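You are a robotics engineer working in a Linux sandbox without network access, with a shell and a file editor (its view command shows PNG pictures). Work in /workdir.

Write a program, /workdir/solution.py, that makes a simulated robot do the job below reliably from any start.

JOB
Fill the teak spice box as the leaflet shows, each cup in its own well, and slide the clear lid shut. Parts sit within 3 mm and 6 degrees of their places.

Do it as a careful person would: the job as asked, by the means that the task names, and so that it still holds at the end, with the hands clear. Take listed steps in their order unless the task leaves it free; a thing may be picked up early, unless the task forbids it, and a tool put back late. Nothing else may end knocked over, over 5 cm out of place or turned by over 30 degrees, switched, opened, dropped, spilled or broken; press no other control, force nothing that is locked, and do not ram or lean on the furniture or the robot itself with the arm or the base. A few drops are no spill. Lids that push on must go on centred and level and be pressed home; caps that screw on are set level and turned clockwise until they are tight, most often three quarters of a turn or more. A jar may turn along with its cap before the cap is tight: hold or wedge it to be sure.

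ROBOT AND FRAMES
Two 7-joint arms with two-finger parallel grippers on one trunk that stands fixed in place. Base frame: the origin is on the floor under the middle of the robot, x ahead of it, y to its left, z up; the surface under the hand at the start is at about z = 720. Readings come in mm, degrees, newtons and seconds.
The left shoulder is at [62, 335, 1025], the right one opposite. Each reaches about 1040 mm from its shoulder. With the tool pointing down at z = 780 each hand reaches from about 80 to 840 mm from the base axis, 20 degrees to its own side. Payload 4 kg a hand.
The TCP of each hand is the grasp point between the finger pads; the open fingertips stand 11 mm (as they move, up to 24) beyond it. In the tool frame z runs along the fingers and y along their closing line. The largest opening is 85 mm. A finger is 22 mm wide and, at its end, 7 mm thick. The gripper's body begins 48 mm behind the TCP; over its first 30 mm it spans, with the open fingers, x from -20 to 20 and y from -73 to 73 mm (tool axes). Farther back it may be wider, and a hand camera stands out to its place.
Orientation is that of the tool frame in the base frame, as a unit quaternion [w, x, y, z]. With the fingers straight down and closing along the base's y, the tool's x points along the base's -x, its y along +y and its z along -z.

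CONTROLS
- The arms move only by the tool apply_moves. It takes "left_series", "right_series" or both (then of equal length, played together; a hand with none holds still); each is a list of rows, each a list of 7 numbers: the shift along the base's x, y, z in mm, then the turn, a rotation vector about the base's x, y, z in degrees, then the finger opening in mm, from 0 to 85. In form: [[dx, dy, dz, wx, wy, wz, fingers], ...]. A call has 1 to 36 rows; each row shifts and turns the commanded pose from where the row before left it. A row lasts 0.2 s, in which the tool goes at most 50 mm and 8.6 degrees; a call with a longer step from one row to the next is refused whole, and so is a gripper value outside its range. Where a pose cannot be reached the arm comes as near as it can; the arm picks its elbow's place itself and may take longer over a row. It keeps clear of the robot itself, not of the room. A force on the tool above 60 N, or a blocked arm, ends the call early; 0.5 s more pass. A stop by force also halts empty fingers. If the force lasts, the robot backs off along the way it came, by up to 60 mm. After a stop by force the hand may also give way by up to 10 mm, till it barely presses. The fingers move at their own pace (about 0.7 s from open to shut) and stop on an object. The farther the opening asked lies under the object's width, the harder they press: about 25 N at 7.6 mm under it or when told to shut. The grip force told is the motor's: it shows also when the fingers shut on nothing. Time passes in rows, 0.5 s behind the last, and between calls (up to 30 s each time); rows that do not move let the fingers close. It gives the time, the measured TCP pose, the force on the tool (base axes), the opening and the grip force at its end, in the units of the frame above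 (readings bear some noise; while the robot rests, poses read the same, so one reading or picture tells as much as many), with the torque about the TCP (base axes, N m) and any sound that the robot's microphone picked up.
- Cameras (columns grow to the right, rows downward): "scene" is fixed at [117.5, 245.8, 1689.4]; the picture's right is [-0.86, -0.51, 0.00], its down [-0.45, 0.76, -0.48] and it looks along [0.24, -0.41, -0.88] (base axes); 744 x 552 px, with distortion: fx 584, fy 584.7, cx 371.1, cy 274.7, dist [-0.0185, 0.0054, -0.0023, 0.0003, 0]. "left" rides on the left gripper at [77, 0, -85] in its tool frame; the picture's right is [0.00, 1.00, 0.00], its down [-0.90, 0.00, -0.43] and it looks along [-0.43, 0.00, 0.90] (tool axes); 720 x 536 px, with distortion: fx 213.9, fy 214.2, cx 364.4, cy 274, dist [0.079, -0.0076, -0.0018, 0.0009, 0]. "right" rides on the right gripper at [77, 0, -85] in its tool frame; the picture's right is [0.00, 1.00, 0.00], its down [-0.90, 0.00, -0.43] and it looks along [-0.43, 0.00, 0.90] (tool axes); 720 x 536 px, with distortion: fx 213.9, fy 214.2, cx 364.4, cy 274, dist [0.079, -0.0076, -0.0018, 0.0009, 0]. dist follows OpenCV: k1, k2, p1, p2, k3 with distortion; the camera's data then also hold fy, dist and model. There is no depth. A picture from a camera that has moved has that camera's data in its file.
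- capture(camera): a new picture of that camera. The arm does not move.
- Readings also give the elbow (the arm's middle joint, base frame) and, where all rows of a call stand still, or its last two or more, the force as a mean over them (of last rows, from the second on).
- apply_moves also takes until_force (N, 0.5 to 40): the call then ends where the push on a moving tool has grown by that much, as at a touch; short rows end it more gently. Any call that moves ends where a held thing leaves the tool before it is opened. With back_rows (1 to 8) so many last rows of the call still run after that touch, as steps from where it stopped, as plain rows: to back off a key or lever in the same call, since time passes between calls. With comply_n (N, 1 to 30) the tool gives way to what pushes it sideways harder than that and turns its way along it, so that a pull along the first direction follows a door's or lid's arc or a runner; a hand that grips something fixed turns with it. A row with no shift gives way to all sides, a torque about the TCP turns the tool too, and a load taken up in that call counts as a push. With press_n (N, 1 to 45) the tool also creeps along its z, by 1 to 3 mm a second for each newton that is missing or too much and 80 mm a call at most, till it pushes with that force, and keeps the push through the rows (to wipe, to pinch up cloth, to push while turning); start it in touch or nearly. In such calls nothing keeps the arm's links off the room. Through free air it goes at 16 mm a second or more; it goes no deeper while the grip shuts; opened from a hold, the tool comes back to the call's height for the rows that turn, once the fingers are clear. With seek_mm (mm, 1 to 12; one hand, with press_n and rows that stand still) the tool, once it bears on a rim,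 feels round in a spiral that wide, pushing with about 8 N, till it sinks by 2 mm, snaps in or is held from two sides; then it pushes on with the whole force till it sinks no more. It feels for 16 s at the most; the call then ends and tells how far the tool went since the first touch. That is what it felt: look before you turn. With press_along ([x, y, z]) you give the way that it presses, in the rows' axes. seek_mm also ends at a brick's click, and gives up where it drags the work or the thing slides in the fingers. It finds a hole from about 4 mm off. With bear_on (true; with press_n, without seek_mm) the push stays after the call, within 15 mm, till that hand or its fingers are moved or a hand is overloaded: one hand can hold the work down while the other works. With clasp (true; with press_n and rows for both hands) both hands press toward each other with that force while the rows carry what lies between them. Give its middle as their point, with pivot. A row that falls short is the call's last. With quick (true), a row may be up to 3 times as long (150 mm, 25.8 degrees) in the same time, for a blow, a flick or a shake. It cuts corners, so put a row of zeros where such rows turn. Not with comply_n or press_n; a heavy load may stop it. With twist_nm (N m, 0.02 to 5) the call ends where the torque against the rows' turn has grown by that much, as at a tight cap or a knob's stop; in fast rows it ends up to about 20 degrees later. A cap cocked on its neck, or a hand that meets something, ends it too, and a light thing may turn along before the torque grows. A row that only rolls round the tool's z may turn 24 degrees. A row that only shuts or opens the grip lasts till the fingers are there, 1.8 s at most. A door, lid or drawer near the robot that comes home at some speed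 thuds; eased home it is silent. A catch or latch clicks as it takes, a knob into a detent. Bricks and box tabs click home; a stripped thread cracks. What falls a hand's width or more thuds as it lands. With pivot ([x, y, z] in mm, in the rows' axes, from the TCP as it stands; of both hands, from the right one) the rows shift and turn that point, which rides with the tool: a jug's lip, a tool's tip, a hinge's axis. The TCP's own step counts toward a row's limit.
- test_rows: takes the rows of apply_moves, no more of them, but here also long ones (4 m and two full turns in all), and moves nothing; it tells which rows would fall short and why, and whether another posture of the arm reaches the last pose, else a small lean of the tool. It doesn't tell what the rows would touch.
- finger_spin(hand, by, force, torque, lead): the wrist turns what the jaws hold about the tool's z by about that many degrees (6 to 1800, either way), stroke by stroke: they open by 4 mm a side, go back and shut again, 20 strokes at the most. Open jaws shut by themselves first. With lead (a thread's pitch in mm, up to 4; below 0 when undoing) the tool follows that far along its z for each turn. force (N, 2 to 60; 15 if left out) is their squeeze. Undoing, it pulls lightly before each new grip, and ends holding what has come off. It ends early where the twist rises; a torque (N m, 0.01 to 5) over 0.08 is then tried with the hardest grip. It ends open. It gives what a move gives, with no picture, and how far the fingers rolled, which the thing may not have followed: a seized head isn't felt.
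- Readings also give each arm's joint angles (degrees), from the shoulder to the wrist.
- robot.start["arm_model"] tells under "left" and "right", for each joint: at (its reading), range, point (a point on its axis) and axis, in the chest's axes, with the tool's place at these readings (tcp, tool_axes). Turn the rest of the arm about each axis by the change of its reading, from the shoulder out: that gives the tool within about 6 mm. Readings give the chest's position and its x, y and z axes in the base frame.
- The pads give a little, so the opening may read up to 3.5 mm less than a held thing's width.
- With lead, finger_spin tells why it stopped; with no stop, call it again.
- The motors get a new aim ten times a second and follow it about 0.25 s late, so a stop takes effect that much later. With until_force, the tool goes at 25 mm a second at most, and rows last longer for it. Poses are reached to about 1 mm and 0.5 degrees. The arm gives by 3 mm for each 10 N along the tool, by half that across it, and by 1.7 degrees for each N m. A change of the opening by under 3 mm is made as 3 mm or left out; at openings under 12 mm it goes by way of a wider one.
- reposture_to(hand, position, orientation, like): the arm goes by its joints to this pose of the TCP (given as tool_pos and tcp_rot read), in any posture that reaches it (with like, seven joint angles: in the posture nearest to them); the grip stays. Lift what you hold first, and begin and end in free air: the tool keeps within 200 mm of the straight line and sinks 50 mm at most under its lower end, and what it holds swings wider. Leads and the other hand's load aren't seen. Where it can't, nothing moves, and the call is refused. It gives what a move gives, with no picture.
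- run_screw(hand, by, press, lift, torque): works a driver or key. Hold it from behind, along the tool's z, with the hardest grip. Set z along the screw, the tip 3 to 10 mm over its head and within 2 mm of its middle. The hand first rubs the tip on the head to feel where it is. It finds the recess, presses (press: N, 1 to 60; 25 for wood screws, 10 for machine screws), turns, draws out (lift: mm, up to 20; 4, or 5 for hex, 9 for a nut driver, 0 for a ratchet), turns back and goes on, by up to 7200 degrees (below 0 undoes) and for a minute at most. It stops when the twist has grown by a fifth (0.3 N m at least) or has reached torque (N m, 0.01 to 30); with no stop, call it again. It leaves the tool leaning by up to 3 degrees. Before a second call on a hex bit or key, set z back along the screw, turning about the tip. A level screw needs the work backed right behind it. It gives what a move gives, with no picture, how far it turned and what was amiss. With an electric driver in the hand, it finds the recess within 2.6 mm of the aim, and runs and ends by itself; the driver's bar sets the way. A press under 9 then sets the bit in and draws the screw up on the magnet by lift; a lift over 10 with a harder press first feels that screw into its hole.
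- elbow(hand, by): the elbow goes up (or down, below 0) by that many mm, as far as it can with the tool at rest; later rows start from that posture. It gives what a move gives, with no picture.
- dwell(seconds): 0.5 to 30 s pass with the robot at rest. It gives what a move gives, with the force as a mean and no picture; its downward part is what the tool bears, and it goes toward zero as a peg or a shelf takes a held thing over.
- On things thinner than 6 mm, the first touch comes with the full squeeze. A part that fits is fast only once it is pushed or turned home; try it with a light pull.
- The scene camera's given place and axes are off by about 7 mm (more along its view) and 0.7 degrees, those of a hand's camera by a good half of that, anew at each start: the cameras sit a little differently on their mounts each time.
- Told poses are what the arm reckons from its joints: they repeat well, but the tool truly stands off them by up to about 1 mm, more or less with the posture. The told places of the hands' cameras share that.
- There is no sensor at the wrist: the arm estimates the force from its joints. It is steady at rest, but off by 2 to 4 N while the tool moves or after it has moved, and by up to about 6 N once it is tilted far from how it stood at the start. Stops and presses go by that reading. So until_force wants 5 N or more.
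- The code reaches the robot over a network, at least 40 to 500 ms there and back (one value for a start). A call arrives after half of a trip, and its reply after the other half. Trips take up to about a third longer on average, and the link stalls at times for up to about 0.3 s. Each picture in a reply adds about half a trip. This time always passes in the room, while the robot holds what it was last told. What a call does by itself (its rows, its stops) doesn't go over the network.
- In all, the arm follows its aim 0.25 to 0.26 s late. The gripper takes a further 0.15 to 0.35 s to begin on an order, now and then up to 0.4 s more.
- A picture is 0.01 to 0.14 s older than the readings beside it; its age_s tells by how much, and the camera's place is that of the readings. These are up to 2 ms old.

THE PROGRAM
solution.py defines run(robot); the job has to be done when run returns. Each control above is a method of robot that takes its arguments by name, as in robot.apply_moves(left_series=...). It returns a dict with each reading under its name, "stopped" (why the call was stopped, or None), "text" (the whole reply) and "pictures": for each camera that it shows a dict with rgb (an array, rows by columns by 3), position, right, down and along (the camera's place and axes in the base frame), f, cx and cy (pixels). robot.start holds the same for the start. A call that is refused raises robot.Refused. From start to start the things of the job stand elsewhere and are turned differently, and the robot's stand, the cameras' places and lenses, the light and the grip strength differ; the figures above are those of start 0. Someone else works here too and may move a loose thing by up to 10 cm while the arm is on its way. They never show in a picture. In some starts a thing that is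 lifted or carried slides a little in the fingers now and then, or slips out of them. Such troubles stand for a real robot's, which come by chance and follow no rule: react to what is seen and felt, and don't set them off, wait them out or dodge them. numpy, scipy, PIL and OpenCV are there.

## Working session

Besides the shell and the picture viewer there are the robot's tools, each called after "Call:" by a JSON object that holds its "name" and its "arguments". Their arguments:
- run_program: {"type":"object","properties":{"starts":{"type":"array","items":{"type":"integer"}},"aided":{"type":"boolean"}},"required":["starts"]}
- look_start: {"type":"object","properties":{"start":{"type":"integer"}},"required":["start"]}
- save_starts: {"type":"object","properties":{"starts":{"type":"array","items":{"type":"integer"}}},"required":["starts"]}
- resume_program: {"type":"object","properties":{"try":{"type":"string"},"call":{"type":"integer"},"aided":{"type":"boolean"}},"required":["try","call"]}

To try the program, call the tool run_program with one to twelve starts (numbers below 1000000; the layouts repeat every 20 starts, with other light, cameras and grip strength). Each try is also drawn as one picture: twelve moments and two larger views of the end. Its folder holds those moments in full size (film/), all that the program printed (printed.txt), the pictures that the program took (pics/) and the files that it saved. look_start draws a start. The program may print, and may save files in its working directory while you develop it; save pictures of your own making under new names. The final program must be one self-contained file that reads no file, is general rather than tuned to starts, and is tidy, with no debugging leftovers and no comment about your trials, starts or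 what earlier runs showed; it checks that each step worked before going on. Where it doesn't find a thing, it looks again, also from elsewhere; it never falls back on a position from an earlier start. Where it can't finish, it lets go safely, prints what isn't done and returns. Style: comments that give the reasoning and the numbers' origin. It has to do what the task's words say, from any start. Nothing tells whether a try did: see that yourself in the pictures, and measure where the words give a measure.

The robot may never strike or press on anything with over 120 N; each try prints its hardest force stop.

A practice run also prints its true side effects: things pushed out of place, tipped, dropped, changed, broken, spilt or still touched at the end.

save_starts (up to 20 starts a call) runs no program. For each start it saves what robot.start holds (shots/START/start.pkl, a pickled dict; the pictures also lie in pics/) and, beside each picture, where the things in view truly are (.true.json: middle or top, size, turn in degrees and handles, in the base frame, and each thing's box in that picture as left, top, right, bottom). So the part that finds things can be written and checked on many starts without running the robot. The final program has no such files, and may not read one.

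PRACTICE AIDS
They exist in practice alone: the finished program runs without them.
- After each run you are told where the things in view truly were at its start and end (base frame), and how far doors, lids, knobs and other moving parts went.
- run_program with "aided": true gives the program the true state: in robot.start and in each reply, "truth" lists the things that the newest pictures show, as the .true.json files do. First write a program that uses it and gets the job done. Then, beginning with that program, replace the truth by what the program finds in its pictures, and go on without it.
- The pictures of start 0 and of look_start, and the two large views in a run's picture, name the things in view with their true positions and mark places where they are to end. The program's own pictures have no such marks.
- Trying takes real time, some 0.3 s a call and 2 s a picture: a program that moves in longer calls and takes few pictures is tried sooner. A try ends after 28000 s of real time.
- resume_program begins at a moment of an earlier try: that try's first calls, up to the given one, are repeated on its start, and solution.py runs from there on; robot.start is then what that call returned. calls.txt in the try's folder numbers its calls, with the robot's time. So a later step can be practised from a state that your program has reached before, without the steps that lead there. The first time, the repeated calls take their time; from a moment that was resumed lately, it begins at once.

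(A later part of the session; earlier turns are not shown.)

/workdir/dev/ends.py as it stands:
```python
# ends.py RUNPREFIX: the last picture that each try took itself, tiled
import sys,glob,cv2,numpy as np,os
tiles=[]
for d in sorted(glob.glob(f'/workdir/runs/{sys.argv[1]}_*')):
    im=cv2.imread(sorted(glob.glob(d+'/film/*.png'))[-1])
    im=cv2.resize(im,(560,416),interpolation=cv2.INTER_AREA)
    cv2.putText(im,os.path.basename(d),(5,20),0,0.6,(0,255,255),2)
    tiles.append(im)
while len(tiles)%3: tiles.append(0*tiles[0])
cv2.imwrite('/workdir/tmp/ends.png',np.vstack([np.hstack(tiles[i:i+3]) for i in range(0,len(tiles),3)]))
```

Call:
{"name": "run_program", "arguments": {"starts": [247,248,249,250,251,252,253]}}

```text
start 247: the program ran to its end; ended at 410 s after 218 calls; force stops 0; side effects: none; picture: runs/045_start247/film.png
truly, at the start (base frame, mm): teak spice box middle [436.0, -114.0, 759.0], turned -85.0 degrees; turmeric cup middle [290.0, -71.0, 738.0], turned 139.0 degrees; mustard cup middle [507.0, 249.0, 747.0], turned 42.0 degrees; chilli cup middle [328.0, 212.0, 747.0], turned 111.0 degrees; urad cup middle [553.0, 48.0, 742.0], turned -129.0 degrees; fennel cup middle [259.0, 134.0, 738.0], turned 119.0 degrees; lentil cup middle [419.0, 82.0, 747.0], turned -85.0 degrees; cumin cup middle [516.0, 140.0, 747.0], turned -167.0 degrees; coriander cup middle [366.0, 142.0, 747.0], turned 117.0 degrees; clear sliding lid middle [415.0, -407.0, 746.0], turned -149.0 degrees; spice box board middle [439.0, -149.0, 728.0], turned -85.0 degrees; spice box leaflet middle [744.0, -121.0, 853.0], turned -95.0 degrees
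truly, at the end (base frame, mm): teak spice box middle [436.0, -114.0, 759.0], turned -85.0 degrees; turmeric cup middle [459.0, -15.0, 755.0], turned 146.0 degrees; mustard cup middle [466.0, -79.0, 755.0], turned 18.0 degrees; chilli cup middle [471.0, -143.0, 755.0], turned 56.0 degrees; urad cup middle [476.0, -206.0, 755.0], turned -156.0 degrees; fennel cup middle [396.0, -22.0, 755.0], turned 110.0 degrees; lentil cup middle [401.0, -85.0, 755.0], turned 175.0 degrees; cumin cup middle [408.0, -148.0, 755.0], turned -177.0 degrees; coriander cup middle [414.0, -213.0, 755.0], turned 108.0 degrees; clear sliding lid middle [438.0, -118.0, 789.0], turned -85.0 degrees; small teal t-shirt middle [523.0, -921.0, 755.0], its own corners (two of the hem, then the upper outer ends) [[448.0, -923.0, 722.0], [513.0, -914.0, 721.0], [584.0, -1005.0, 721.0], [458.0, -841.0, 721.0]], the middle of its top edge [614.0, -933.0, 722.0], 21% lying open
All eight cups are in their wells and the lid is shut.

start 248: the program ran to its end; ended at 545 s after 287 calls; force stops 0; side effects: none; picture: runs/045_start248/film.png
truly, at the start (base frame, mm): teak spice box middle [402.0, -204.0, 759.0], turned -93.0 degrees; turmeric cup middle [354.0, -20.0, 747.0], turned -93.0 degrees; mustard cup middle [528.0, 121.0, 747.0], turned -22.0 degrees; chilli cup middle [354.0, 45.0, 747.0], turned -72.0 degrees; urad cup middle [597.0, -53.0, 738.0], turned 31.0 degrees; fennel cup middle [343.0, 156.0, 747.0], turned -87.0 degrees; lentil cup middle [257.0, -109.0, 738.0], turned 25.0 degrees; cumin cup middle [501.0, 48.0, 747.0], turned -93.0 degrees; coriander cup middle [438.0, 91.0, 747.0], turned 36.0 degrees; clear sliding lid middle [421.0, -531.0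, 749.0], turned -93.0 degrees; spice box board middle [414.0, -255.0, 728.0], turned -93.0 degrees; spice box leaflet middle [737.0, -331.0, 853.0], turned -102.0 degrees
truly, at the end (base frame, mm): teak spice box middle [402.0, -204.0, 759.0], turned -93.0 degrees; turmeric cup middle [440.0, -110.0, 755.0], turned -127.0 degrees; mustard cup middle [436.0, -174.0, 755.0], turned -41.0 degrees; chilli cup middle [433.0, -238.0, 755.0], turned -78.0 degrees; urad cup middle [429.0, -302.0, 755.0], turned 42.0 degrees; fennel cup middle [376.0, -107.0, 755.0], turned -156.0 degrees; lentil cup middle [372.0, -171.0, 755.0], turned 7.0 degrees; cumin cup middle [369.0, -234.0, 755.0], turned -96.0 degrees; coriander cup middle [364.0, -297.0, 755.0], turned 51.0 degrees; clear sliding lid middle [403.0, -209.0, 789.0], turned -93.0 degrees; spice box board middle [414.0, -255.0, 728.0], turned -93.0 degrees; spice box leaflet middle [737.0, -331.0, 853.0], turned -102.0 degrees
Setback: the cup is not where it was. Looking again.
Setback: the right hand did not arrive: stopped in row 14 (right hand): the held thing left the tool; the commanded pose is now the measured one. Looking again.
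All eight cups are in their wells and the lid is shut.

start 249: the program ran to its end; ended at 395 s after 222 calls; force stops 0; side effects: none; picture: runs/045_start249/film.png
truly, at the start (base frame, mm): teak spice box middle [458.0, -133.0, 759.0], turned -85.0 degrees; turmeric cup middle [319.0, -3.0, 743.0], turned 138.0 degrees; mustard cup middle [444.0, 211.0, 747.0], turned 109.0 degrees; chilli cup middle [509.0, 154.0, 747.0], turned 90.0 degrees; urad cup middle [610.0, 106.0, 738.0], turned -129.0 degrees; fennel cup middle [341.0, 97.0, 747.0], turned -94.0 degrees; lentil cup middle [439.0, 47.0, 747.0], turned -70.0 degrees; cumin cup middle [511.0, 258.0, 745.0], turned 5.0 degrees; coriander cup middle [284.0, 181.0, 738.0], turned 152.0 degrees; clear sliding lid middle [558.0, -440.0, 748.0], turned 128.0 degrees; spice box board middle [461.0, -168.0, 728.0], turned -85.0 degrees; spice box leaflet middle [782.0, -159.0, 853.0], turned -84.0 degrees
truly, at the end (base frame, mm): teak spice box middle [459.0, -133.0, 759.0], turned -85.0 degrees; turmeric cup middle [482.0, -34.0, 755.0], turned 116.0 degrees; mustard cup middle [488.0, -97.0, 755.0], turned 100.0 degrees; chilli cup middle [493.0, -161.0, 755.0], turned 81.0 degrees; urad cup middle [499.0, -226.0, 755.0], turned -154.0 degrees; fennel cup middle [418.0, -40.0, 755.0], turned -103.0 degrees; lentil cup middle [424.0, -103.0, 755.0], turned -34.0 degrees; cumin cup middle [429.0, -167.0, 755.0], turned -49.0 degrees; coriander cup middle [435.0, -231.0, 755.0], turned 143.0 degrees; clear sliding lid middle [460.0, -137.0, 789.0], turned 95.0 degrees; small teal t-shirt middle [550.0, -923.0, 755.0], its own corners (two of the hem, then the upper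 outer ends) [[476.0, -926.0, 722.0], [540.0, -916.0, 721.0], [611.0, -1007.0, 721.0], [486.0, -844.0, 721.0]], the middle of its top edge [642.0, -935.0, 722.0], 21% lying open
All eight cups are in their wells and the lid is shut.

start 250: the program ran to its end; ended at 474 s after 254 calls; force stops 0; side effects: none; picture: runs/045_start250/film.png
truly, at the start (base frame, mm): teak spice box middle [453.0, -181.0, 759.0], turned -91.0 degrees; turmeric cup middle [299.0, -165.0, 738.0], turned 98.0 degrees; mustard cup middle [366.0, 86.0, 747.0], turned 130.0 degrees; chilli cup middle [475.0, 193.0, 747.0], turned 2.0 degrees; urad cup middle [620.0, 5.0, 738.0], turned 158.0 degrees; fennel cup middle [310.0, 186.0, 738.0], turned 23.0 degrees; lentil cup middle [298.0, -9.0, 738.0], turned -2.0 degrees; cumin cup middle [591.0, 175.0, 742.0], turned 101.0 degrees; coriander cup middle [525.0, 61.0, 747.0], turned 168.0 degrees; clear sliding lid middle [497.0, -483.0, 749.0], turned -43.0 degrees; spice box board middle [452.0, -216.0, 728.0], turned -91.0 degrees; spice box leaflet middle [776.0, -200.0, 853.0], turned -88.0 degrees
truly, at the end (base frame, mm): teak spice box middle [453.0, -180.0, 759.0], turned -91.0 degrees; turmeric cup middle [487.0, -85.0, 755.0], turned 94.0 degrees; mustard cup middle [486.0, -148.0, 755.0], turned 84.0 degrees; chilli cup middle [484.0, -213.0, 755.0], turned -15.0 degrees; urad cup middle [484.0, -276.0, 755.0], turned 142.0 degrees; fennel cup middle [423.0, -84.0, 755.0], turned -9.0 degrees; lentil cup middle [422.0, -147.0, 755.0], turned -33.0 degrees; cumin cup middle [420.0, -212.0, 755.0], turned 69.0 degrees; coriander cup middle [419.0, -275.0, 755.0], turned 123.0 degrees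; clear sliding lid middle [453.0, -185.0, 789.0], turned -91.0 degrees
Setback: the cup is not where it was. Looking again.
All eight cups are in their wells and the lid is shut.

start 251: the program ran to its end; ended at 596 s after 276 calls; force stops 0; side effects: none; picture: runs/045_start251/film.png
truly, at the start (base frame, mm): teak spice box middle [470.0, -142.0, 759.0], turned 22.0 degrees; turmeric cup middle [298.0, 33.0, 738.0], turned 97.0 degrees; mustard cup middle [557.0, 211.0, 742.0], turned 67.0 degrees; chilli cup middle [408.0, 121.0, 747.0], turned -51.0 degrees; urad cup middle [588.0, 73.0, 738.0], turned -22.0 degrees; fennel cup middle [332.0, 150.0, 747.0], turned -52.0 degrees; lentil cup middle [390.0, 48.0, 747.0], turned -78.0 degrees; cumin cup middle [267.0, 227.0, 738.0], turned -149.0 degrees; coriander cup middle [401.0, 211.0, 747.0], turned 4.0 degrees; clear sliding lid middle [465.0, -438.0, 749.0], turned 34.0 degrees; spice box board middle [462.0, -170.0, 728.0], turned -84.0 degrees; spice box leaflet middle [813.0, -117.0, 853.0], turned -66.0 degrees
truly, at the end (base frame, mm): teak spice box middle [471.0, -140.0, 759.0], turned 23.0 degrees; turmeric cup middle [369.0, -148.0, 755.0], turned 114.0 degrees; mustard cup middle [428.0, -123.0, 755.0], turned 22.0 degrees; chilli cup middle [488.0, -97.0, 755.0], turned -70.0 degrees; urad cup middle [547.0, -72.0, 755.0], turned -14.0 degrees; fennel cup middle [395.0, -208.0, 755.0], turned -50.0 degrees; lentil cup middle [453.0, -182.0, 755.0], turned -90.0 degrees; cumin cup middle [513.0, -156.0, 755.0], turned -58.0 degrees; coriander cup middle [572.0, -132.0, 755.0], turned -26.0 degrees; clear sliding lid middle [475.0, -138.0, 789.0],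 turned 23.0 degrees; small teal t-shirt middle [560.0, -924.0, 755.0], its own corners (two of the hem, then the upper outer ends) [[486.0, -928.0, 722.0], [550.0, -917.0, 721.0], [622.0, -1008.0, 721.0], [495.0, -846.0, 721.0]], the middle of its top edge [652.0, -935.0, 722.0], 21% lying open
Setback: the box does not turn freely. Looking again.
All eight cups are in their wells and the lid is shut.

start 252: the program ran to its end; ended at 1140 s after 499 calls; force stops 0; side effects: none; picture: runs/045_start252/film.png
truly, at the start (base frame, mm): teak spice box middle [456.0, -228.0, 759.0], turned 17.0 degrees; turmeric cup middle [360.0, -3.0, 747.0], turned -174.0 degrees; mustard cup middle [568.0, 178.0, 747.0], turned 33.0 degrees; chilli cup middle [477.0, 198.0, 743.0], turned 67.0 degrees; urad cup middle [503.0, -70.0, 747.0], turned -4.0 degrees; fennel cup middle [334.0, 186.0, 743.0], turned -13.0 degrees; lentil cup middle [467.0, -4.0, 747.0], turned 76.0 degrees; cumin cup middle [527.0, 109.0, 747.0], turned 169.0 degrees; coriander cup middle [377.0, 88.0, 747.0], turned 38.0 degrees; clear sliding lid middle [538.0, -542.0, 746.0], turned -106.0 degrees; spice box board middle [455.0, -225.0, 728.0], turned -91.0 degrees; spice box leaflet middle [799.0, -156.0, 853.0], turned -82.0 degrees
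truly, at the end (base frame, mm): teak spice box middle [454.0, -227.0, 759.0], turned 19.0 degrees; turmeric cup middle [352.0, -228.0, 755.0], turned -172.0 degrees; mustard cup middle [413.0, -206.0, 755.0], turned 2.0 degrees; chilli cup middle [474.0, -185.0, 755.0], turned 22.0 degrees; urad cup middle [535.0, -164.0, 755.0], turned 159.0 degrees; fennel cup middle [374.0, -288.0, 755.0], turned -169.0 degrees; lentil cup middle [433.0, -267.0, 755.0], turned 32.0 degrees; cumin cup middle [496.0, -245.0, 755.0], turned 143.0 degrees; coriander cup middle [557.0, -226.0, 755.0], turned -14.0 degrees; clear sliding lid middle [458.0, -224.0, 789.0], turned -161.0 degrees; spice box board middle [455.0, -225.0, 728.0], turned -91.0 degrees
Setback: the right hand did not arrive: stopped in row 4 (right hand): the held thing left the tool; the commanded pose is now the measured one. Looking again.
Setback: the right hand did not arrive: stopped in row 11 (right hand): the held thing left the tool; the commanded pose is now the measured one. Looking again.
Setback: the right hand did not arrive: stopped in row 8 (right hand): the held thing left the tool; the commanded pose is now the measured one. Looking again.
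All eight cups are in their wells and the lid is shut.

start 253: the program ran to its end; ended at 582 s after 327 calls; force stops 0; side effects: none; picture: runs/045_start253/film.png
truly, at the start (base frame, mm): teak spice box middle [436.0, -179.0, 759.0], turned -169.0 degrees; turmeric cup middle [313.0, -18.0, 738.0], turned 18.0 degrees; mustard cup middle [554.0, 168.0, 747.0], turned -102.0 degrees; chilli cup middle [458.0, 66.0, 747.0], turned -90.0 degrees; urad cup middle [631.0, -31.0, 738.0], turned -91.0 degrees; fennel cup middle [376.0, 107.0, 747.0], turned 25.0 degrees; lentil cup middle [391.0, 13.0, 747.0], turned 135.0 degrees; cumin cup middle [590.0, 75.0, 742.0], turned 3.0 degrees; coriander cup middle [458.0, 141.0, 747.0], turned -90.0 degrees; clear sliding lid middle [414.0, -501.0, 749.0], turned 33.0 degrees; spice box board middle [457.0, -241.0, 728.0], turned -90.0 degrees; spice box leaflet middle [799.0, -311.0, 853.0], turned -101.0 degrees
truly, at the end (base frame, mm): teak spice box middle [437.0, -178.0, 759.0], turned -168.0 degrees; turmeric cup middle [538.0, -188.0, 755.0], turned 14.0 degrees; mustard cup middle [475.0, -202.0, 755.0], turned -138.0 degrees; chilli cup middle [411.0, -215.0, 755.0], turned -112.0 degrees; urad cup middle [349.0, -229.0, 755.0], turned -71.0 degrees; fennel cup middle [524.0, -125.0, 755.0], turned -19.0 degrees; lentil cup middle [460.0, -139.0, 755.0], turned 171.0 degrees; cumin cup middle [399.0, -153.0, 755.0], turned -33.0 degrees; coriander cup middle [335.0, -166.0, 755.0], turned -116.0 degrees; clear sliding lid middle [432.0, -179.0, 789.0], turned 12.0 degrees; spice box board middle [457.0, -241.0, 728.0], turned -90.0 degrees
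Setback: the left hand did not arrive: stopped in row 4 (left hand): the held thing left the tool; the commanded pose is now the measured one. Looking again.
Setback: the right hand did not arrive: stopped in row 7 (right hand): the held thing left the tool; the commanded pose is now the measured one. Looking again.
All eight cups are in their wells and the lid is shut.
```

```bash
cd /workdir/dev && cat t64.py | head -30 && python3 ends.py 045 && ls ../runs/045_start251 && grep -n -i -E "stopped|short|blocked" ../runs/045_start251/calls.txt | cut -c1-260 | tail -30
```

```text
import numpy as np
W=[(-96,32),(-32,32),(32,32),(96,32),(-96,-32),(-32,-32),(32,-32),(96,-32),(4.5,0)]
E={
227:((436,-114,-85),(436,-114,-85),[(460,-15),(466,-80),(471,-142),(477,-206),(396,-21),(401,-86),(407,-149),(413,-212),(437,-118)],-85),
228:((402,-204,-93),(402,-204,-93),[(440,-110),(436,-174),(431,-239),(429,-302),(375,-107),(372,-170),(368,-234),(365,-298),(402,-209)],-93),
229:((458,-133,-85),(459,-132,-85),[(482,-34),(488,-98),(493,-162),(499,-226),(419,-40),(425,-104),(431,-168),(437,-231),(460,-137)],95),
230:((453,-181,-91),(453,-180,-91),[(486,-85),(486,-149),(484,-213),(483,-277),(423,-83),(421,-148),(420,-212),(420,-276),(452,-185)],-91),
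231:((470,-142,22),(471,-141,24),[(370,-151),(428,-125),(487,-98),(546,-72),(396,-209),(454,-183),(514,-156),(573,-131),(476,-139)],24),
232:((456,-228,17),(455,-227,19),[(353,-229),(413,-207),(473,-186),(535,-164),(374,-290),(434,-268),(496,-246),(556,-225),(459,-225)],-161),
233:((436,-179,-169),(439,-177,-166),[(540,-184),(478,-200),(414,-215),(353,-231),(525,-123),(461,-138),(399,-153),(337,-168),(434,-178)],14),
234:((420,-148,-87),(421,-148,-87),[(447,-51),(450,-114),(455,-178),(457,-242),(383,-53),(387,-118),(390,-181),(394,-245),(422,-152)],-87),
235:((432,-143,139),(432,-144,139),[(484,-231),(435,-189),(387,-146),(338,-105),(526,-184),(478,-141),(429,-98),(381,-57),(428,-141)],139),
236:((459,-136,-84),(459,-136,-84),[(480,-37),(488,-100),(494,-164),(500,-227),(416,-44),(424,-107),(430,-172),(437,-234),(460,-140)],96),
237:((473,-134,-172),(473,-134,-171),[(573,-149),(510,-161),(446,-170),(382,-180),(562,-87),(499,-98),(435,-108),(372,-118),(468,-134)],-171),
238:((470,-95,178),(468,-95,176),[(562,-135),(497,-130),(433,-126),(369,-121),(566,-71),(503,-67),(438,-61),(374,-56),(463,-96)],176),
239:((421,-153,-97),(421,-153,-97),[(464,-61),(457,-126),(449,-189),(443,-252),(400,-54),(393,-118),(386,-182),(379,-244),(421,-158)],-97),
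240:((398,-269,-96),(398,-269,-96),[(439,-177),(433,-240),(428,-303),(420,-368),(376,-170),(369,-234),(362,-297),(356,-362),(398,-273)],84)}
for n,(b0,b,P,ly) in E.items():
    a=np.radians(b[2]); R=np.array([[np.cos(a),-np.sin(a)],[np.sin(a),np.cos(a)]])
    d=np.linalg.norm((np.array(P)-b[:2])@R-W,axis=1)
    print(n,'worst cup %.1f mm, lid %.1f mm, %d deg; box moved %.1f mm, %d deg'%(d[:8].max(),d[8],(ly-b[2]+90)%180-90,np.hypot(b[0]-b0[0],b[1]-b0[1]),b[2]-b0[2]))
calls.txt
film
film.png
pics
printed.txt
solution.py
```

View /workdir/tmp/ends.png

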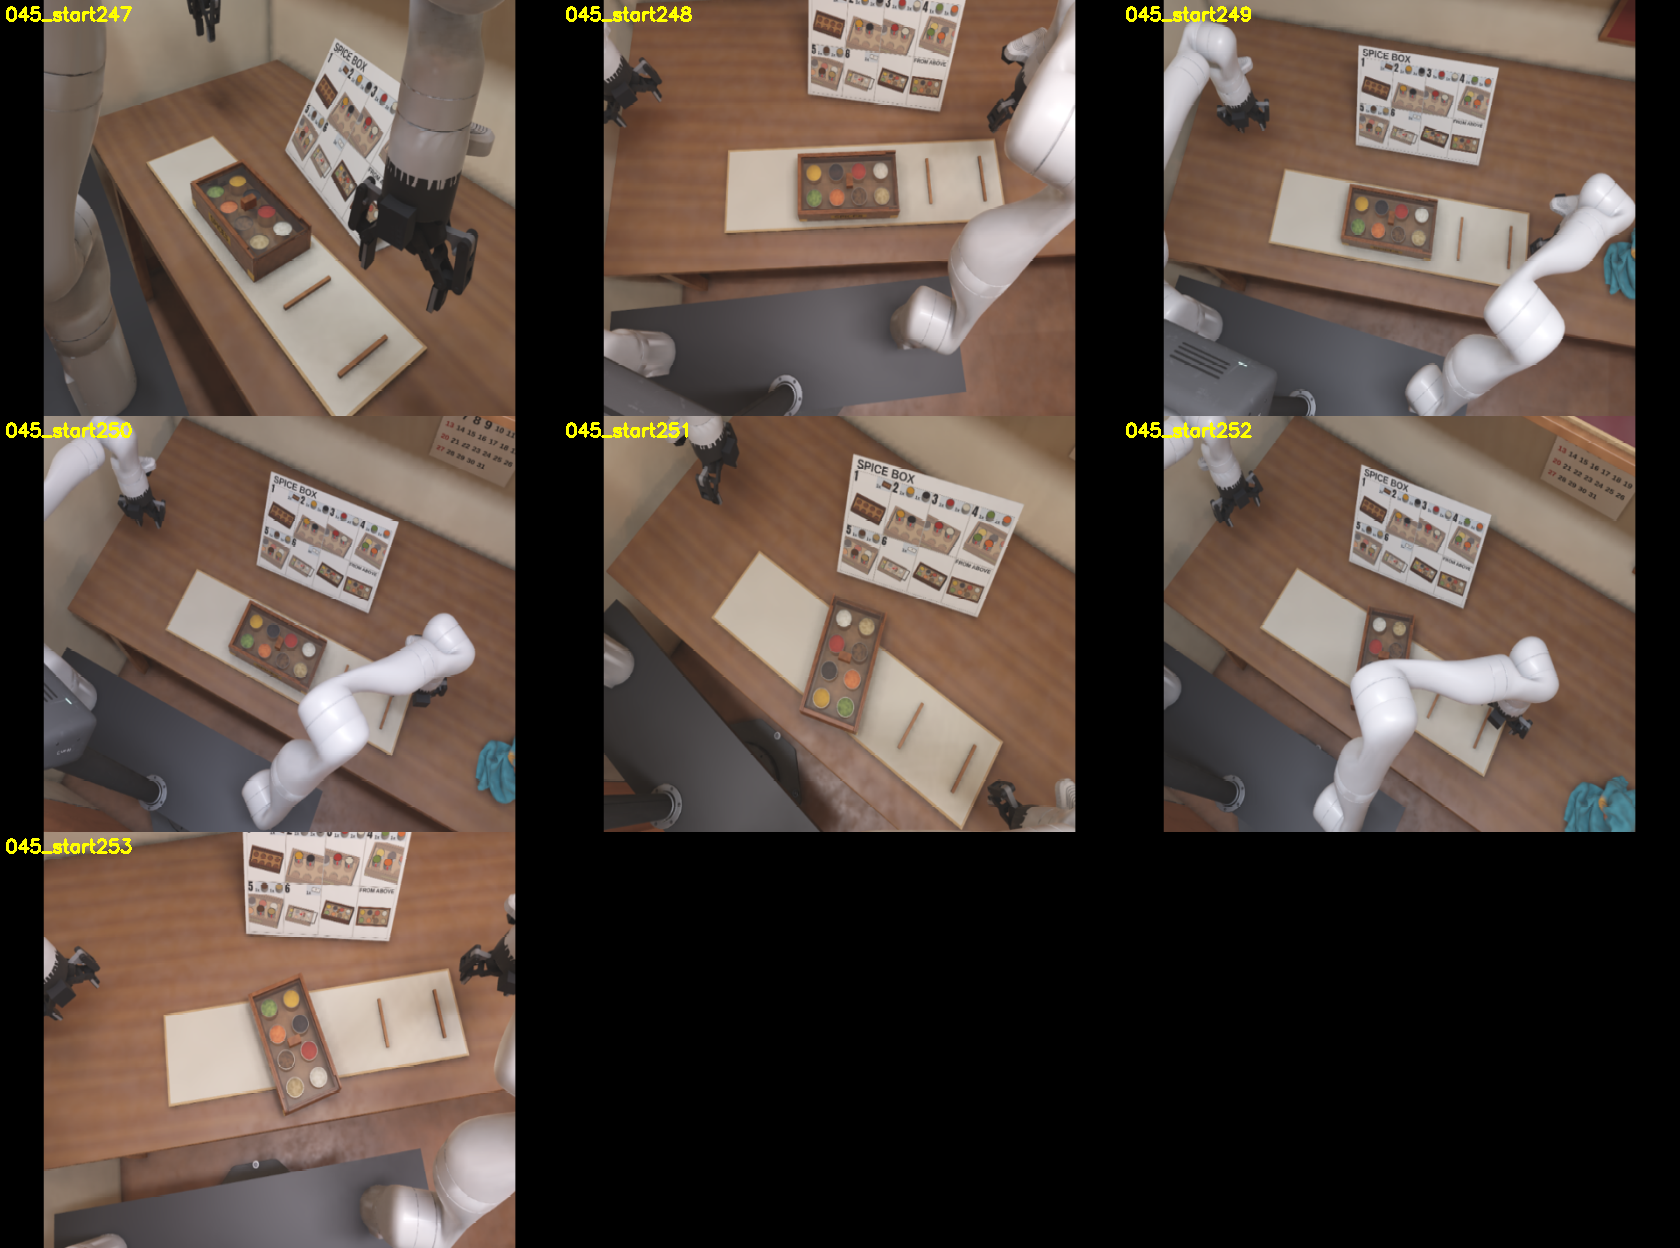

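```bash
cd /workdir/dev && cat > t68.py <<'E'
import numpy as np
W=[(-96,32),(-32,32),(32,32),(96,32),(-96,-32),(-32,-32),(32,-32),(96,-32),(4.5,0)]
E={
247:((436,-114,-85),(436,-114,-85),[(459,-15),(466,-79),(471,-143),(476,-206),(396,-22),(401,-85),(408,-148),(414,-213),(438,-118)],-85),
248:((402,-204,-93),(402,-204,-93),[(440,-110),(436,-174),(433,-238),(429,-302),(376,-107),(372,-171),(369,-234),(364,-297),(403,-209)],-93),
249:((458,-133,-85),(459,-133,-85),[(482,-34),(488,-97),(493,-161),(499,-226),(418,-40),(424,-103),(429,-167),(435,-231),(460,-137)],95),
250:((453,-181,-91),(453,-180,-91),[(487,-85),(486,-148),(484,-213),(484,-276),(423,-84),(422,-147),(420,-212),(419,-275),(453,-185)],-91),
251:((470,-142,22),(471,-140,23),[(369,-148),(428,-123),(488,-97),(547,-72),(395,-208),(453,-182),(513,-156),(572,-132),(475,-138)],23),
252:((456,-228,17),(454,-227,19),[(352,-228),(413,-206),(474,-185),(535,-164),(374,-288),(433,-267),(496,-245),(557,-226),(458,-224)],-161),
253:((436,-179,-169),(437,-178,-168),[(538,-188),(475,-202),(411,-215),(349,-229),(524,-125),(460,-139),(399,-153),(335,-166),(432,-179)],12),
}
for n,(b0,b,P,ly) in E.items():
    a=np.radians(b[2]); R=np.array([[np.cos(a),-np.sin(a)],[np.sin(a),np.cos(a)]])
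    d=np.linalg.norm((np.array(P)-b[:2])@R-W,axis=1)
    print(n,'worst cup %.1f mm, lid %.1f mm, %d deg; box moved %.1f mm, %d deg'%(d[:8].max(),d[8],(ly-b[2]+90)%180-90,np.hypot(b[0]-b0[0],b[1]-b0[1]),b[2]-b0[2]))
E
python3 t68.py; sed -n 185,280p ../runs/045_start251/calls.txt | cut -c1-220; ls ../runs/045_start252/pics | tail -4; cat p4_hand.py | sed -n 60,200p
```

```text
247 worst cup 1.6 mm, lid 1.7 mm, 0 deg; box moved 0.0 mm, 0 deg
248 worst cup 1.6 mm, lid 1.3 mm, 0 deg; box moved 0.0 mm, 0 deg
249 worst cup 1.3 mm, lid 0.8 mm, 0 deg; box moved 1.0 mm, 0 deg
250 worst cup 0.9 mm, lid 0.5 mm, 0 deg; box moved 1.0 mm, 0 deg
251 worst cup 1.1 mm, lid 0.3 mm, 0 deg; box moved 2.2 mm, 1 deg
252 worst cup 2.3 mm, lid 1.6 mm, 0 deg; box moved 2.2 mm, 2 deg
253 worst cup 2.0 mm, lid 0.6 mm, 0 deg; box moved 1.4 mm, 1 deg
185 388.0 s apply_moves
186 389.5 s apply_moves
187 392.7 s apply_moves
188 394.4 s elbow
189 397.1 s apply_moves
190 398.4 s apply_moves
191 398.8 s capture
192 402.5 s apply_moves
193 402.9 s capture
194 404.6 s elbow
195 408.7 s apply_moves
196 409.1 s capture
197 413.3 s apply_moves
198 414.6 s apply_moves
199 415.0 s capture
200 416.8 s apply_moves
201 424.9 s apply_moves
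202 426.8 s apply_moves
203 428.0 s apply_moves
204 428.3 s capture
205 430.5 s elbow
206 435.0 s apply_moves
207 435.3 s capture
208 439.2 s apply_moves
209 439.6 s capture
210 443.6 s apply_moves
211 443.9 s capture
212 447.2 s apply_moves
213 447.6 s capture
214 452.8 s apply_moves
215 453.1 s capture
216 475.3 s apply_moves
217 476.6 s apply_moves
218 477.0 s capture
219 480.5 s apply_moves
220 480.9 s capture
221 482.6 s elbow
222 486.5 s apply_moves
223 486.8 s capture
224 489.6 s apply_moves
225 494.0 s apply_moves
226 495.2 s apply_moves
227 496.3 s apply_moves
228 498.4 s apply_moves
229 499.7 s apply_moves
230 501.4 s apply_moves
231 501.8 s capture
232 505.2 s apply_moves
233 505.6 s capture
234 510.5 s apply_moves
235 510.9 s capture
236 512.9 s apply_moves
237 513.2 s capture
238 514.7 s apply_moves
239 516.8 s apply_moves
240 519.1 s apply_moves
241 521.0 s apply_moves
242 528.1 s apply_moves
243 528.4 s capture
244 530.9 s apply_moves
245 531.4 s capture
246 534.5 s apply_moves
247 535.0 s capture
248 537.9 s apply_moves
249 538.3 s capture
250 543.7 s apply_moves
251 544.1 s capture
252 547.4 s apply_moves
253 547.8 s capture
254 553.1 s apply_moves
255 553.4 s capture
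256 556.5 s apply_moves
257 558.4 s apply_moves
258 560.5 s apply_moves
259 561.7 s apply_moves
260 563.7 s apply_moves
261 564.2 s capture
262 567.6 s apply_moves
263 568.0 s capture
264 571.1 s apply_moves
265 572.4 s apply_moves
266 572.9 s capture
267 575.7 s apply_moves
268 581.4 s apply_moves
269 582.6 s apply_moves
270 583.7 s apply_moves
271 585.8 s apply_moves
272 587.5 s apply_moves
273 587.8 s capture
274 591.4 s apply_moves
275 591.7 s capture
276 595.7 s apply_moves
548_right.json
548_right.png
550_right.json
550_right.png
        return np.array(self.readings[self.side + "_joint angles"])

    def look(self):
        return View(self.robot.capture(camera=self.side)["pictures"][self.side], self)

    def wrist(self, pose):
        """From the shoulder to the wrist."""
        return pose[:3, 3] - self.wrist_back * pose[:3, 2] - self.shoulder

    def winding(self, pose):
        """The tool's yaw from the arm's own direction; the last joint's stops are at 0 and 360."""
        upright = turn(*-lean_to(-pose[:3, 2])) @ pose @ POINTING_DOWN
        return (yaw_of(upright) - heading(self.wrist(pose))) % 360

    def wound(self, position, winding, pitch=0.0):
        return tool_pose(position, heading(np.asarray(position) - self.shoulder) + winding, pitch)

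    def reaches(self, pose):
        """Whether the arm takes this pose with its elbow up and every joint clear of its stops."""
        wrist, upper, fore = self.wrist(pose), self.upper_arm, self.forearm
        # Nearer than this the hand would crowd its own arm, and farther back the wrist would get
        # between the columns. 20 mm short of the stretched arm, the elbow is bent by 27 degrees.
        nearest = min(norm(wrist[:2]), norm(pose[:2, 3] - self.shoulder[:2]))
        if nearest < 200 or wrist[0] < 90 or not 290 < norm(wrist) < upper + fore - 20:
            return False
        cosine = (fore ** 2 + wrist @ wrist - upper ** 2) / (2 * fore * norm(wrist))
        forearm = turn(z=heading(wrist)) @ turn(y=angle(UP, wrist) + np.degrees(np.arccos(cosine)))
        tool = inv(forearm) @ pose
        fifth, sixth, seventh = heading(tool[:3, 2]), angle(UP, tool[:3, 2]), heading(tool[2])
        # A wrist that is bent the other way has turned over, and does not come back from that.
        return (abs(fifth) < 75 and sixth < self.stops[5] - 5
                and abs(seventh) < self.stops[6] - 20 and 30 <= self.winding(pose) <= 330)

    def misgivings(self, pose):
        """A cost for being at or under a pose that has failed, so that the next plan differs:
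        8 for each failure with the tool turned the same way, 2 if it was turned quite otherwise."""
        return sum(2 + 6 * np.exp(-(norm(turn_between(pose, old)) / 25) ** 2)
                   for old in self.failures if norm((pose - old)[:2, 3]) < 20)

    def course(self, start, goal, step):
        """Poses from start to goal, one for each row, never across the last joint's stops."""
        def state(pose, winding):
            lean = lean_to(-pose[:3, 2])
            return np.array([*pose[:3, 3], *lean[:2], heading(self.wrist(pose)) + winding])

        first, last = self.winding(start), self.winding(goal)
        if not 29 < first < 331:
            # Close to the stops only the joint's reading tells on which side of them it is.
            joint = 180 + self.roll_sense * self.joints[6]
            first = joint + wrapped(first - joint)
        if abs(first + wrapped(last - first) - 180) < 205:  # the elbow makes up for a little
            last = first + wrapped(last - first)
        a, b = state(start, first), state(goal, last)
        rows = int(max(norm(b[:3] - a[:3]) / step, norm(b[3:] - a[3:]) / 7.0)) + 1
        return [shift(*s[:3]) @ turn(*s[3:5]) @ turn(z=s[5]) @ POINTING_DOWN
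                for s in np.linspace(a, b, rows + 1)[1:]]

    def route(self, goals, step):
        """A row at rest after each goal lets the arm, which lags by a row, catch up there."""
        legs = zip([self.aim, *goals], goals)
        return [pose for start, goal in legs for pose in self.course(start, goal, step) + [goal]
                if not np.allclose(start, goal)]

    def play(self, poses, **options):
        """Run through the poses; gives the reason if the robot stopped short."""
        for first in range(0, len(poses), 36):
            aims = [self.aim, *poses[first:first + 36]]
            rows = [[*map(float, (*(b - a)[:3, 3], *turn_between(a, b), self.grip))]
                    for a, b in zip(aims, aims[1:])]
            try:
                reply = self.robot.apply_moves(**{self.side + "_series": rows}, **options)
            except self.robot.Refused as refusal:
                raise Setback(f"a move was refused: {refusal}") from refusal
            self.readings.update(reply)
            if reply["stopped"]:
                self.aim = self.pose  # after a stop, rows count from about where the tool got to
                return reply["stopped"]
            self.aim = aims[-1]
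        return None

    def move(self, *goals, step=BRISK):
        """Go through free air; anything but arriving is a setback."""
        def is_off(mm):
            return apart(self.pose, goals[-1]) > mm or norm(turn_between(self.pose, goals[-1])) > mm

        stopped = self.play(self.route(goals, step))
        if not stopped and is_off(1.2) and not is_off(15):
            # The arm's own scatter is smaller: a stop or a press has shifted what rows count from.
            LOG('resync', self.pose[:3, 3] - goals[-1][:3, 3], turn_between(goals[-1], self.pose))
            self.aim = self.pose
            stopped = self.play(self.route(goals[-1:], step))
        if stopped:
            raise Setback(f"the {self.side} hand did not arrive: {stopped}")
        if is_off(4):
            self.aim, self.stuck = self.pose, True
            self.failures.append(goals[-1])
            raise Setback(f"the {self.side} hand fell short")

    def rise_to(self, z):
        if self.aim[2, 3] < z - 1:
            self.move(shift(z=z - self.aim[2, 3]) @ self.aim, step=LADEN)

    def feel(self, *goals, step=GENTLE, force=TOUCH):
        """Go slowly and stop at a touch; tells whether there was one."""
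        return self.play(self.route(goals, step), until_force=force) is not None

    def approach(self, goal, force=TOUCH):
        """Feel the way to the goal; gives how far short of it a touch has stopped the tool.
        The reading's wander alone passes for a touch now and then, but hardly twice running."""
        touched = self.feel(goal, force=force)
        if touched and apart(self.pose, goal) > NEARLY:
            LOG('second feel', apart(self.pose, goal), self.force)
            touched = self.feel(goal, force=force)
        return apart(self.pose, goal) if touched else 0.0

        self.grip = opening
        self.play([self.aim])

    def raise_elbow(self):
        """Left to itself the elbow swings out a little with each move, toward joint stops and
        walls. The third joint tells by how much. A refusal only means that it can go no higher."""
        if abs(self.joints[2]) > 30:
            with contextlib.suppress(self.robot.Refused):
                self.readings.update(self.robot.elbow(hand=self.side, by=200))

    def unwind(self):
        """Ease an arm off what halts it: elbow up, and the tool up, upright and rolled back."""
        if not self.stuck and (abs(self.joints) < self.stops - 4).all():
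            return
        for _ in range(5):  # in parts, so that the elbow can follow
            self.raise_elbow()
            start = self.aim = self.pose
            lean, roll = lean_to(-start[:3, 2]), self.roll_sense * self.joints[6]
            rise = np.clip(PARKING_Z - start[2, 3], 0, 45) * UP
            self.play([shift(*share * rise) @ tipped(start, -0.4 * share * lean)
                       @ turn(z=0.2 * share * roll) for share in np.arange(1, 9) / 8])
            LOG('unwind', self.joints, self.pose[:3, 3], angle(UP, -self.pose[:3, 2]))
        self.aim, self.stuck = self.pose, False
```

```bash
cd /workdir/dev && cat pics.py | head -50; cat seq.py; ls ../runs/045_start251/pics | grep png | tail -28 | tr '\n' ' '; sed -n 1,58p p4_hand.py
```

```text
# views from a try's saved pictures alone (no recording needed)
from off import *
import off
class Pics:
    def __init__(s,run):
        s.d=glob.glob('/workdir/runs/'+run+'*')[-1]; n=num(s.d)
        r=Fake(); r.start=pickle.load(open(f'/workdir/shots/{n}/start.pkl','rb')); s.rd=dict(r.start)
        s.H={c:Hand(r,c,s.rd) for c in('left','right')}
        s.mount={c:inv(s.H[c].pose)@View(r.start['pictures'][c],s.H[c]).told for c in s.H}
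        fs=[f for f in glob.glob(s.d+'/pics/*.json') if 'true' not in f]
        s.files={int(os.path.basename(f).split('_')[0]):f for f in fs if not os.path.basename(f).startswith('000')}
        s.ids=sorted(s.files); s.meta={i:json.load(open(s.files[i])) for i in s.ids}
        s.side={i:'left' if 'left' in os.path.basename(s.files[i]) else 'right' for i in s.ids}
        s.surveys=[]; k=0
        while k+10<=len(s.ids):
            g=s.ids[k:k+10]
            if [s.side[i][0] for i in g]==list('llllrrrrrr') and all(s.meta[i]['position'][2]>1000 for i in g): s.surveys.append(g); k+=10
            else: k+=1
    def view(s,i,opening=85.):
        c=s.side[i]; p=dict(s.meta[i]); p['rgb']=cv2.imread(s.files[i][:-5]+'.png')[...,::-1].copy()
        told=shift(*p['position']); told[:3,:3]=Rotation.from_matrix(np.column_stack([p[n] for n in('right','down','along')])).as_matrix()
        tool=told@inv(s.mount[c]); x,y,z,w=Rotation.from_matrix(tool[:3,:3]).as_quat()
        s.rd.update({c+'_tool_pos':tool[:3,3],c+'_tcp_rot':[w,x,y,z],c+'_opening':opening})
        v=View(p,s.H[c]); v.call=i; return v
    def first(s):
        sc=Scene(); V=[s.view(i) for i in s.surveys[0]]
        own={h:[v for v in V if v.hand is h] for h in s.H.values()}
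        for h in own: calibrate(h,own[h])
        sc.find_box(V)
        for h in own: calibrate(h,own[h],sc.box)
        sc.refit_box(V); sc.find_board(V); sc.find_leaflet(V); sc.find_lid(V); sc.find_cups(V); s.scene=sc; return sc
    def again(s,k):
        sc=s.scene; V=[s.view(i) for i in s.surveys[k]]
        sc.find_box(V); sc.refit_box(V); sc.find_cups(V); return V
import glob,sys
d=glob.glob('/workdir/runs/'+sys.argv[1]+'*')[-1]
L=[l.split() for l in open(d+'/calls.txt')]
a=int(sys.argv[2]); b=int(sys.argv[3]) if len(sys.argv)>3 else 9999
t=0
for l in L:
    if a<=int(l[0])<=b: print(l[0]+{'apply_moves':'m','capture':'C','elbow':'e'}.get(l[3],'?')+'(%.1f)'%(float(l[1])-t),end=' ')
    t=float(l[1])
print()
228_left.png 232_left.png 235_left.png 241_right.png 244_right.png 246_right.png 248_right.png 250_right.png 253_right.png 257_right.png 259_right.png 262_right.png 270_right.png 273_right.png 275_right.png 277_right.png 283_right.png 286_right.png 288_right.png 290_right.png 292_right.png 294_right.png 296_right.png 303_right.png 305_right.png 308_right.png 316_right.png 318_right.png # ---------------------------------------------------------------------------- the hands

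SHUT, WIDE_OPEN = 0.0, 85.0
# mm a row (0.2 s): empty, with a load, and next to things
BRISK, LADEN, GENTLE = 45.0, 25.0, 5.0
TOUCH = 6.0  # N; the force reading wanders by up to 4 N while the tool moves
FIRM = 20.0  # N; over twice what it takes to slide the box
NEARLY = 3.5  # mm; so far short of a grasp, the pads still cover enough of a cup

# Where a hand waits while the other works. The left one stays inside its shoulder, as a wall
# stands close by on that side; both are far enough out to keep the upper arm off the vertical.
PARKING_Z = 1000.0
PARKING = {"left": (520, 280, PARKING_Z), "right": (420, -580, PARKING_Z)}
CLEAR_Z = BOARD_Z + 140  # from here up, the fingers pass over the box with a cup lying on it


def parked_arm(shoulder, parking):
    """The room that a waiting arm takes, round its hand and round its upper arm. The latter
    leans 165 mm toward the hand, and the robot halts the other arm 60 mm from its axis."""
    upper_arm = shift(*shoulder) @ turn(z=heading(parking - shoulder)) @ shift(x=100)
    return [drum(shift(*parking), 130, -30, 500), drum(upper_arm, 105, 0, 400)]


class Hand:
    """One arm: its readings, the pose it was last told to take, and its camera."""

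    def __init__(self, robot, side, readings):
        self.robot, self.side, self.readings = robot, side, readings
        arm = robot.start["arm_model"][side]
        joints = np.array(arm["point"])
        self.shoulder = joints[1] + robot.start["chest position"]
        self.wrist_back = norm(joints[5] - arm["tcp"])
        self.upper_arm, self.forearm = norm(joints[3] - joints[1]), norm(joints[5] - joints[3])
        self.stops = np.array(arm["range"])[:, 1]
        self.roll_sense = -np.sign(np.dot(arm["axis"][6], arm["tool_axes"][2]))
        self.aim, self.grip = self.pose, WIDE_OPEN
        self.mount_error = np.zeros(6)
        self.failures = []  # poses that it did not get to, or where a grasp went wrong
        self.stuck = False  # whether it has fallen short since it was last unwound
        self.other_parked = parked_arm(self.shoulder * [1, -1, 1],
                                       PARKING["left" if side == "right" else "right"])

    @property
    def pose(self):
        w, x, y, z = self.readings[self.side + "_tcp_rot"]
        pose = shift(*self.readings[self.side + "_tool_pos"])
        pose[:3, :3] = Rotation.from_quat([x, y, z, w]).as_matrix()
        return pose

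    @property
    def opening(self):
        return self.readings[self.side + "_opening"]

    @property
    def force(self):
        return np.array(self.readings[self.side + "_ft_force"])

    @property
```

View /workdir/runs/045_start252/pics/550_right.png

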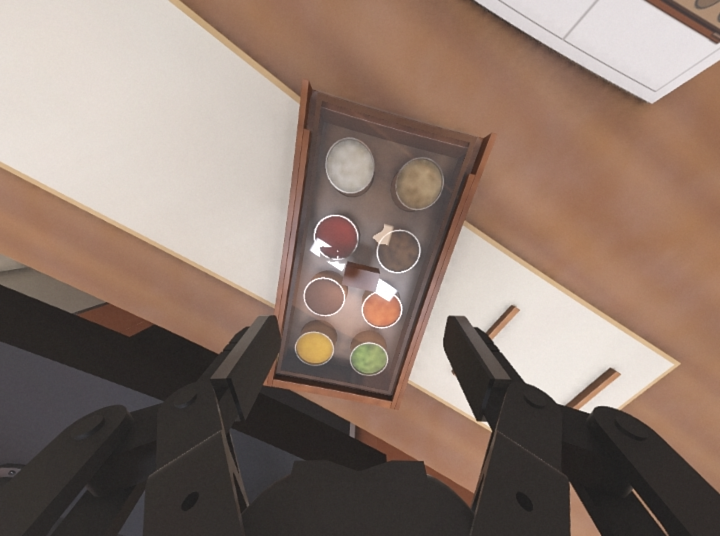

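```bash
cd /workdir/dev && cp ../solution.py ../tmp/solution_045.py && cp p[0-9]_*.py bak045/ && ls ../runs/045_start251/pics | grep png | tail -36 | head -12 | tr '\n' ' '; ls ../shots | tr '\n' ' '; python3 - <<'E'
import cv2,numpy as np,glob
d='/workdir/runs/045_start251/pics/'
fs=sorted(glob.glob(d+'*.png'))[-36:]
print(fs[:18])
sel=[f for f in fs if 214<=int(f.split('/')[-1][:3])<=260]
ims=[]
for f in sel:
    im=cv2.resize(cv2.imread(f),(432,322)); cv2.putText(im,f.split('/')[-1],(5,20),0,.6,(0,255,255),2); ims.append(im)
while len(ims)%4: ims.append(np.zeros_like(ims[0]))
cv2.imwrite('/workdir/tmp/v.png',np.vstack([np.hstack(ims[i:i+4]) for i in range(0,len(ims),4)]))
E
```

```text
188_left.png 194_left.png 198_left.png 202_left.png 208_right.png 210_right.png 213_right.png 226_left.png 228_left.png 232_left.png 235_left.png 241_right.png 0 1 10 11 12 13 14 15 16 17 18 19 2 208 211 213 222 224 244 245 3 4 5 6 7 8 9 ['/workdir/runs/045_start251/pics/188_left.png', '/workdir/runs/045_start251/pics/194_left.png', '/workdir/runs/045_start251/pics/198_left.png', '/workdir/runs/045_start251/pics/202_left.png', '/workdir/runs/045_start251/pics/208_right.png', '/workdir/runs/045_start251/pics/210_right.png', '/workdir/runs/045_start251/pics/213_right.png', '/workdir/runs/045_start251/pics/226_left.png', '/workdir/runs/045_start251/pics/228_left.png', '/workdir/runs/045_start251/pics/232_left.png', '/workdir/runs/045_start251/pics/235_left.png', '/workdir/runs/045_start251/pics/241_right.png', '/workdir/runs/045_start251/pics/244_right.png', '/workdir/runs/045_start251/pics/246_right.png', '/workdir/runs/045_start251/pics/248_right.png', '/workdir/runs/045_start251/pics/250_right.png', '/workdir/runs/045_start251/pics/253_right.png', '/workdir/runs/045_start251/pics/257_right.png']
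```

View /workdir/tmp/v.png

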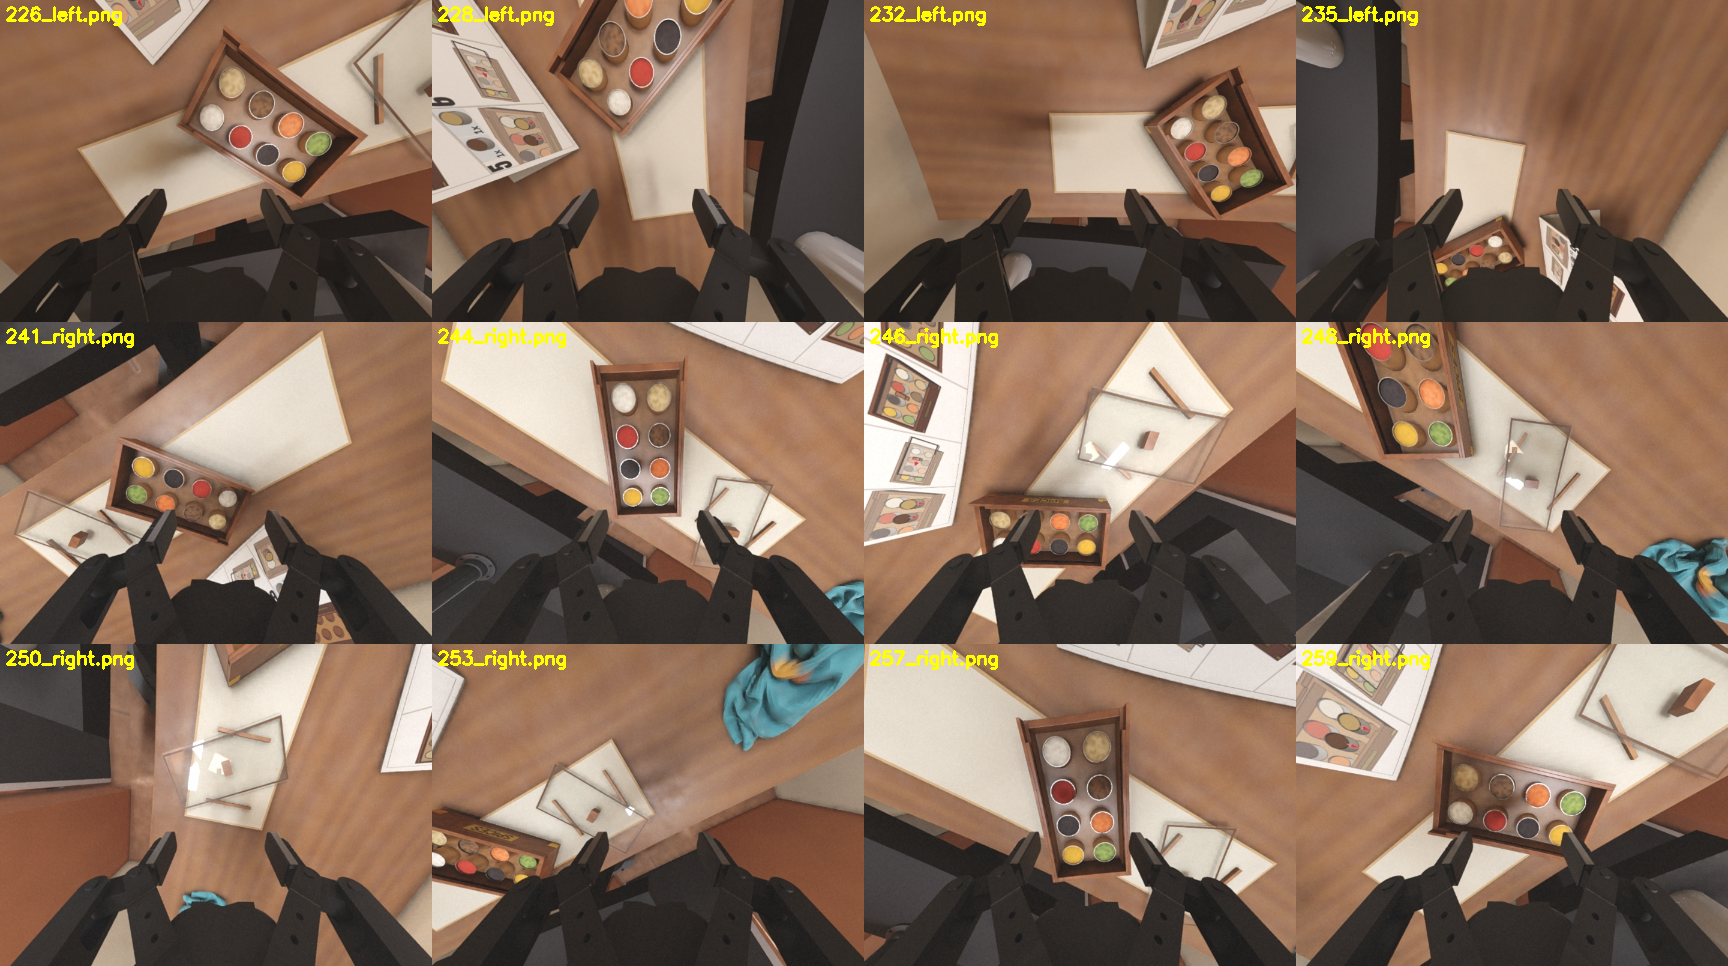

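Call:
{"name": "save_starts", "arguments": {"starts": [251]}}

```text
shots/251: start.pkl, pics/000_scene.true.json, pics/000_right.true.json, pics/000_left.true.json
```

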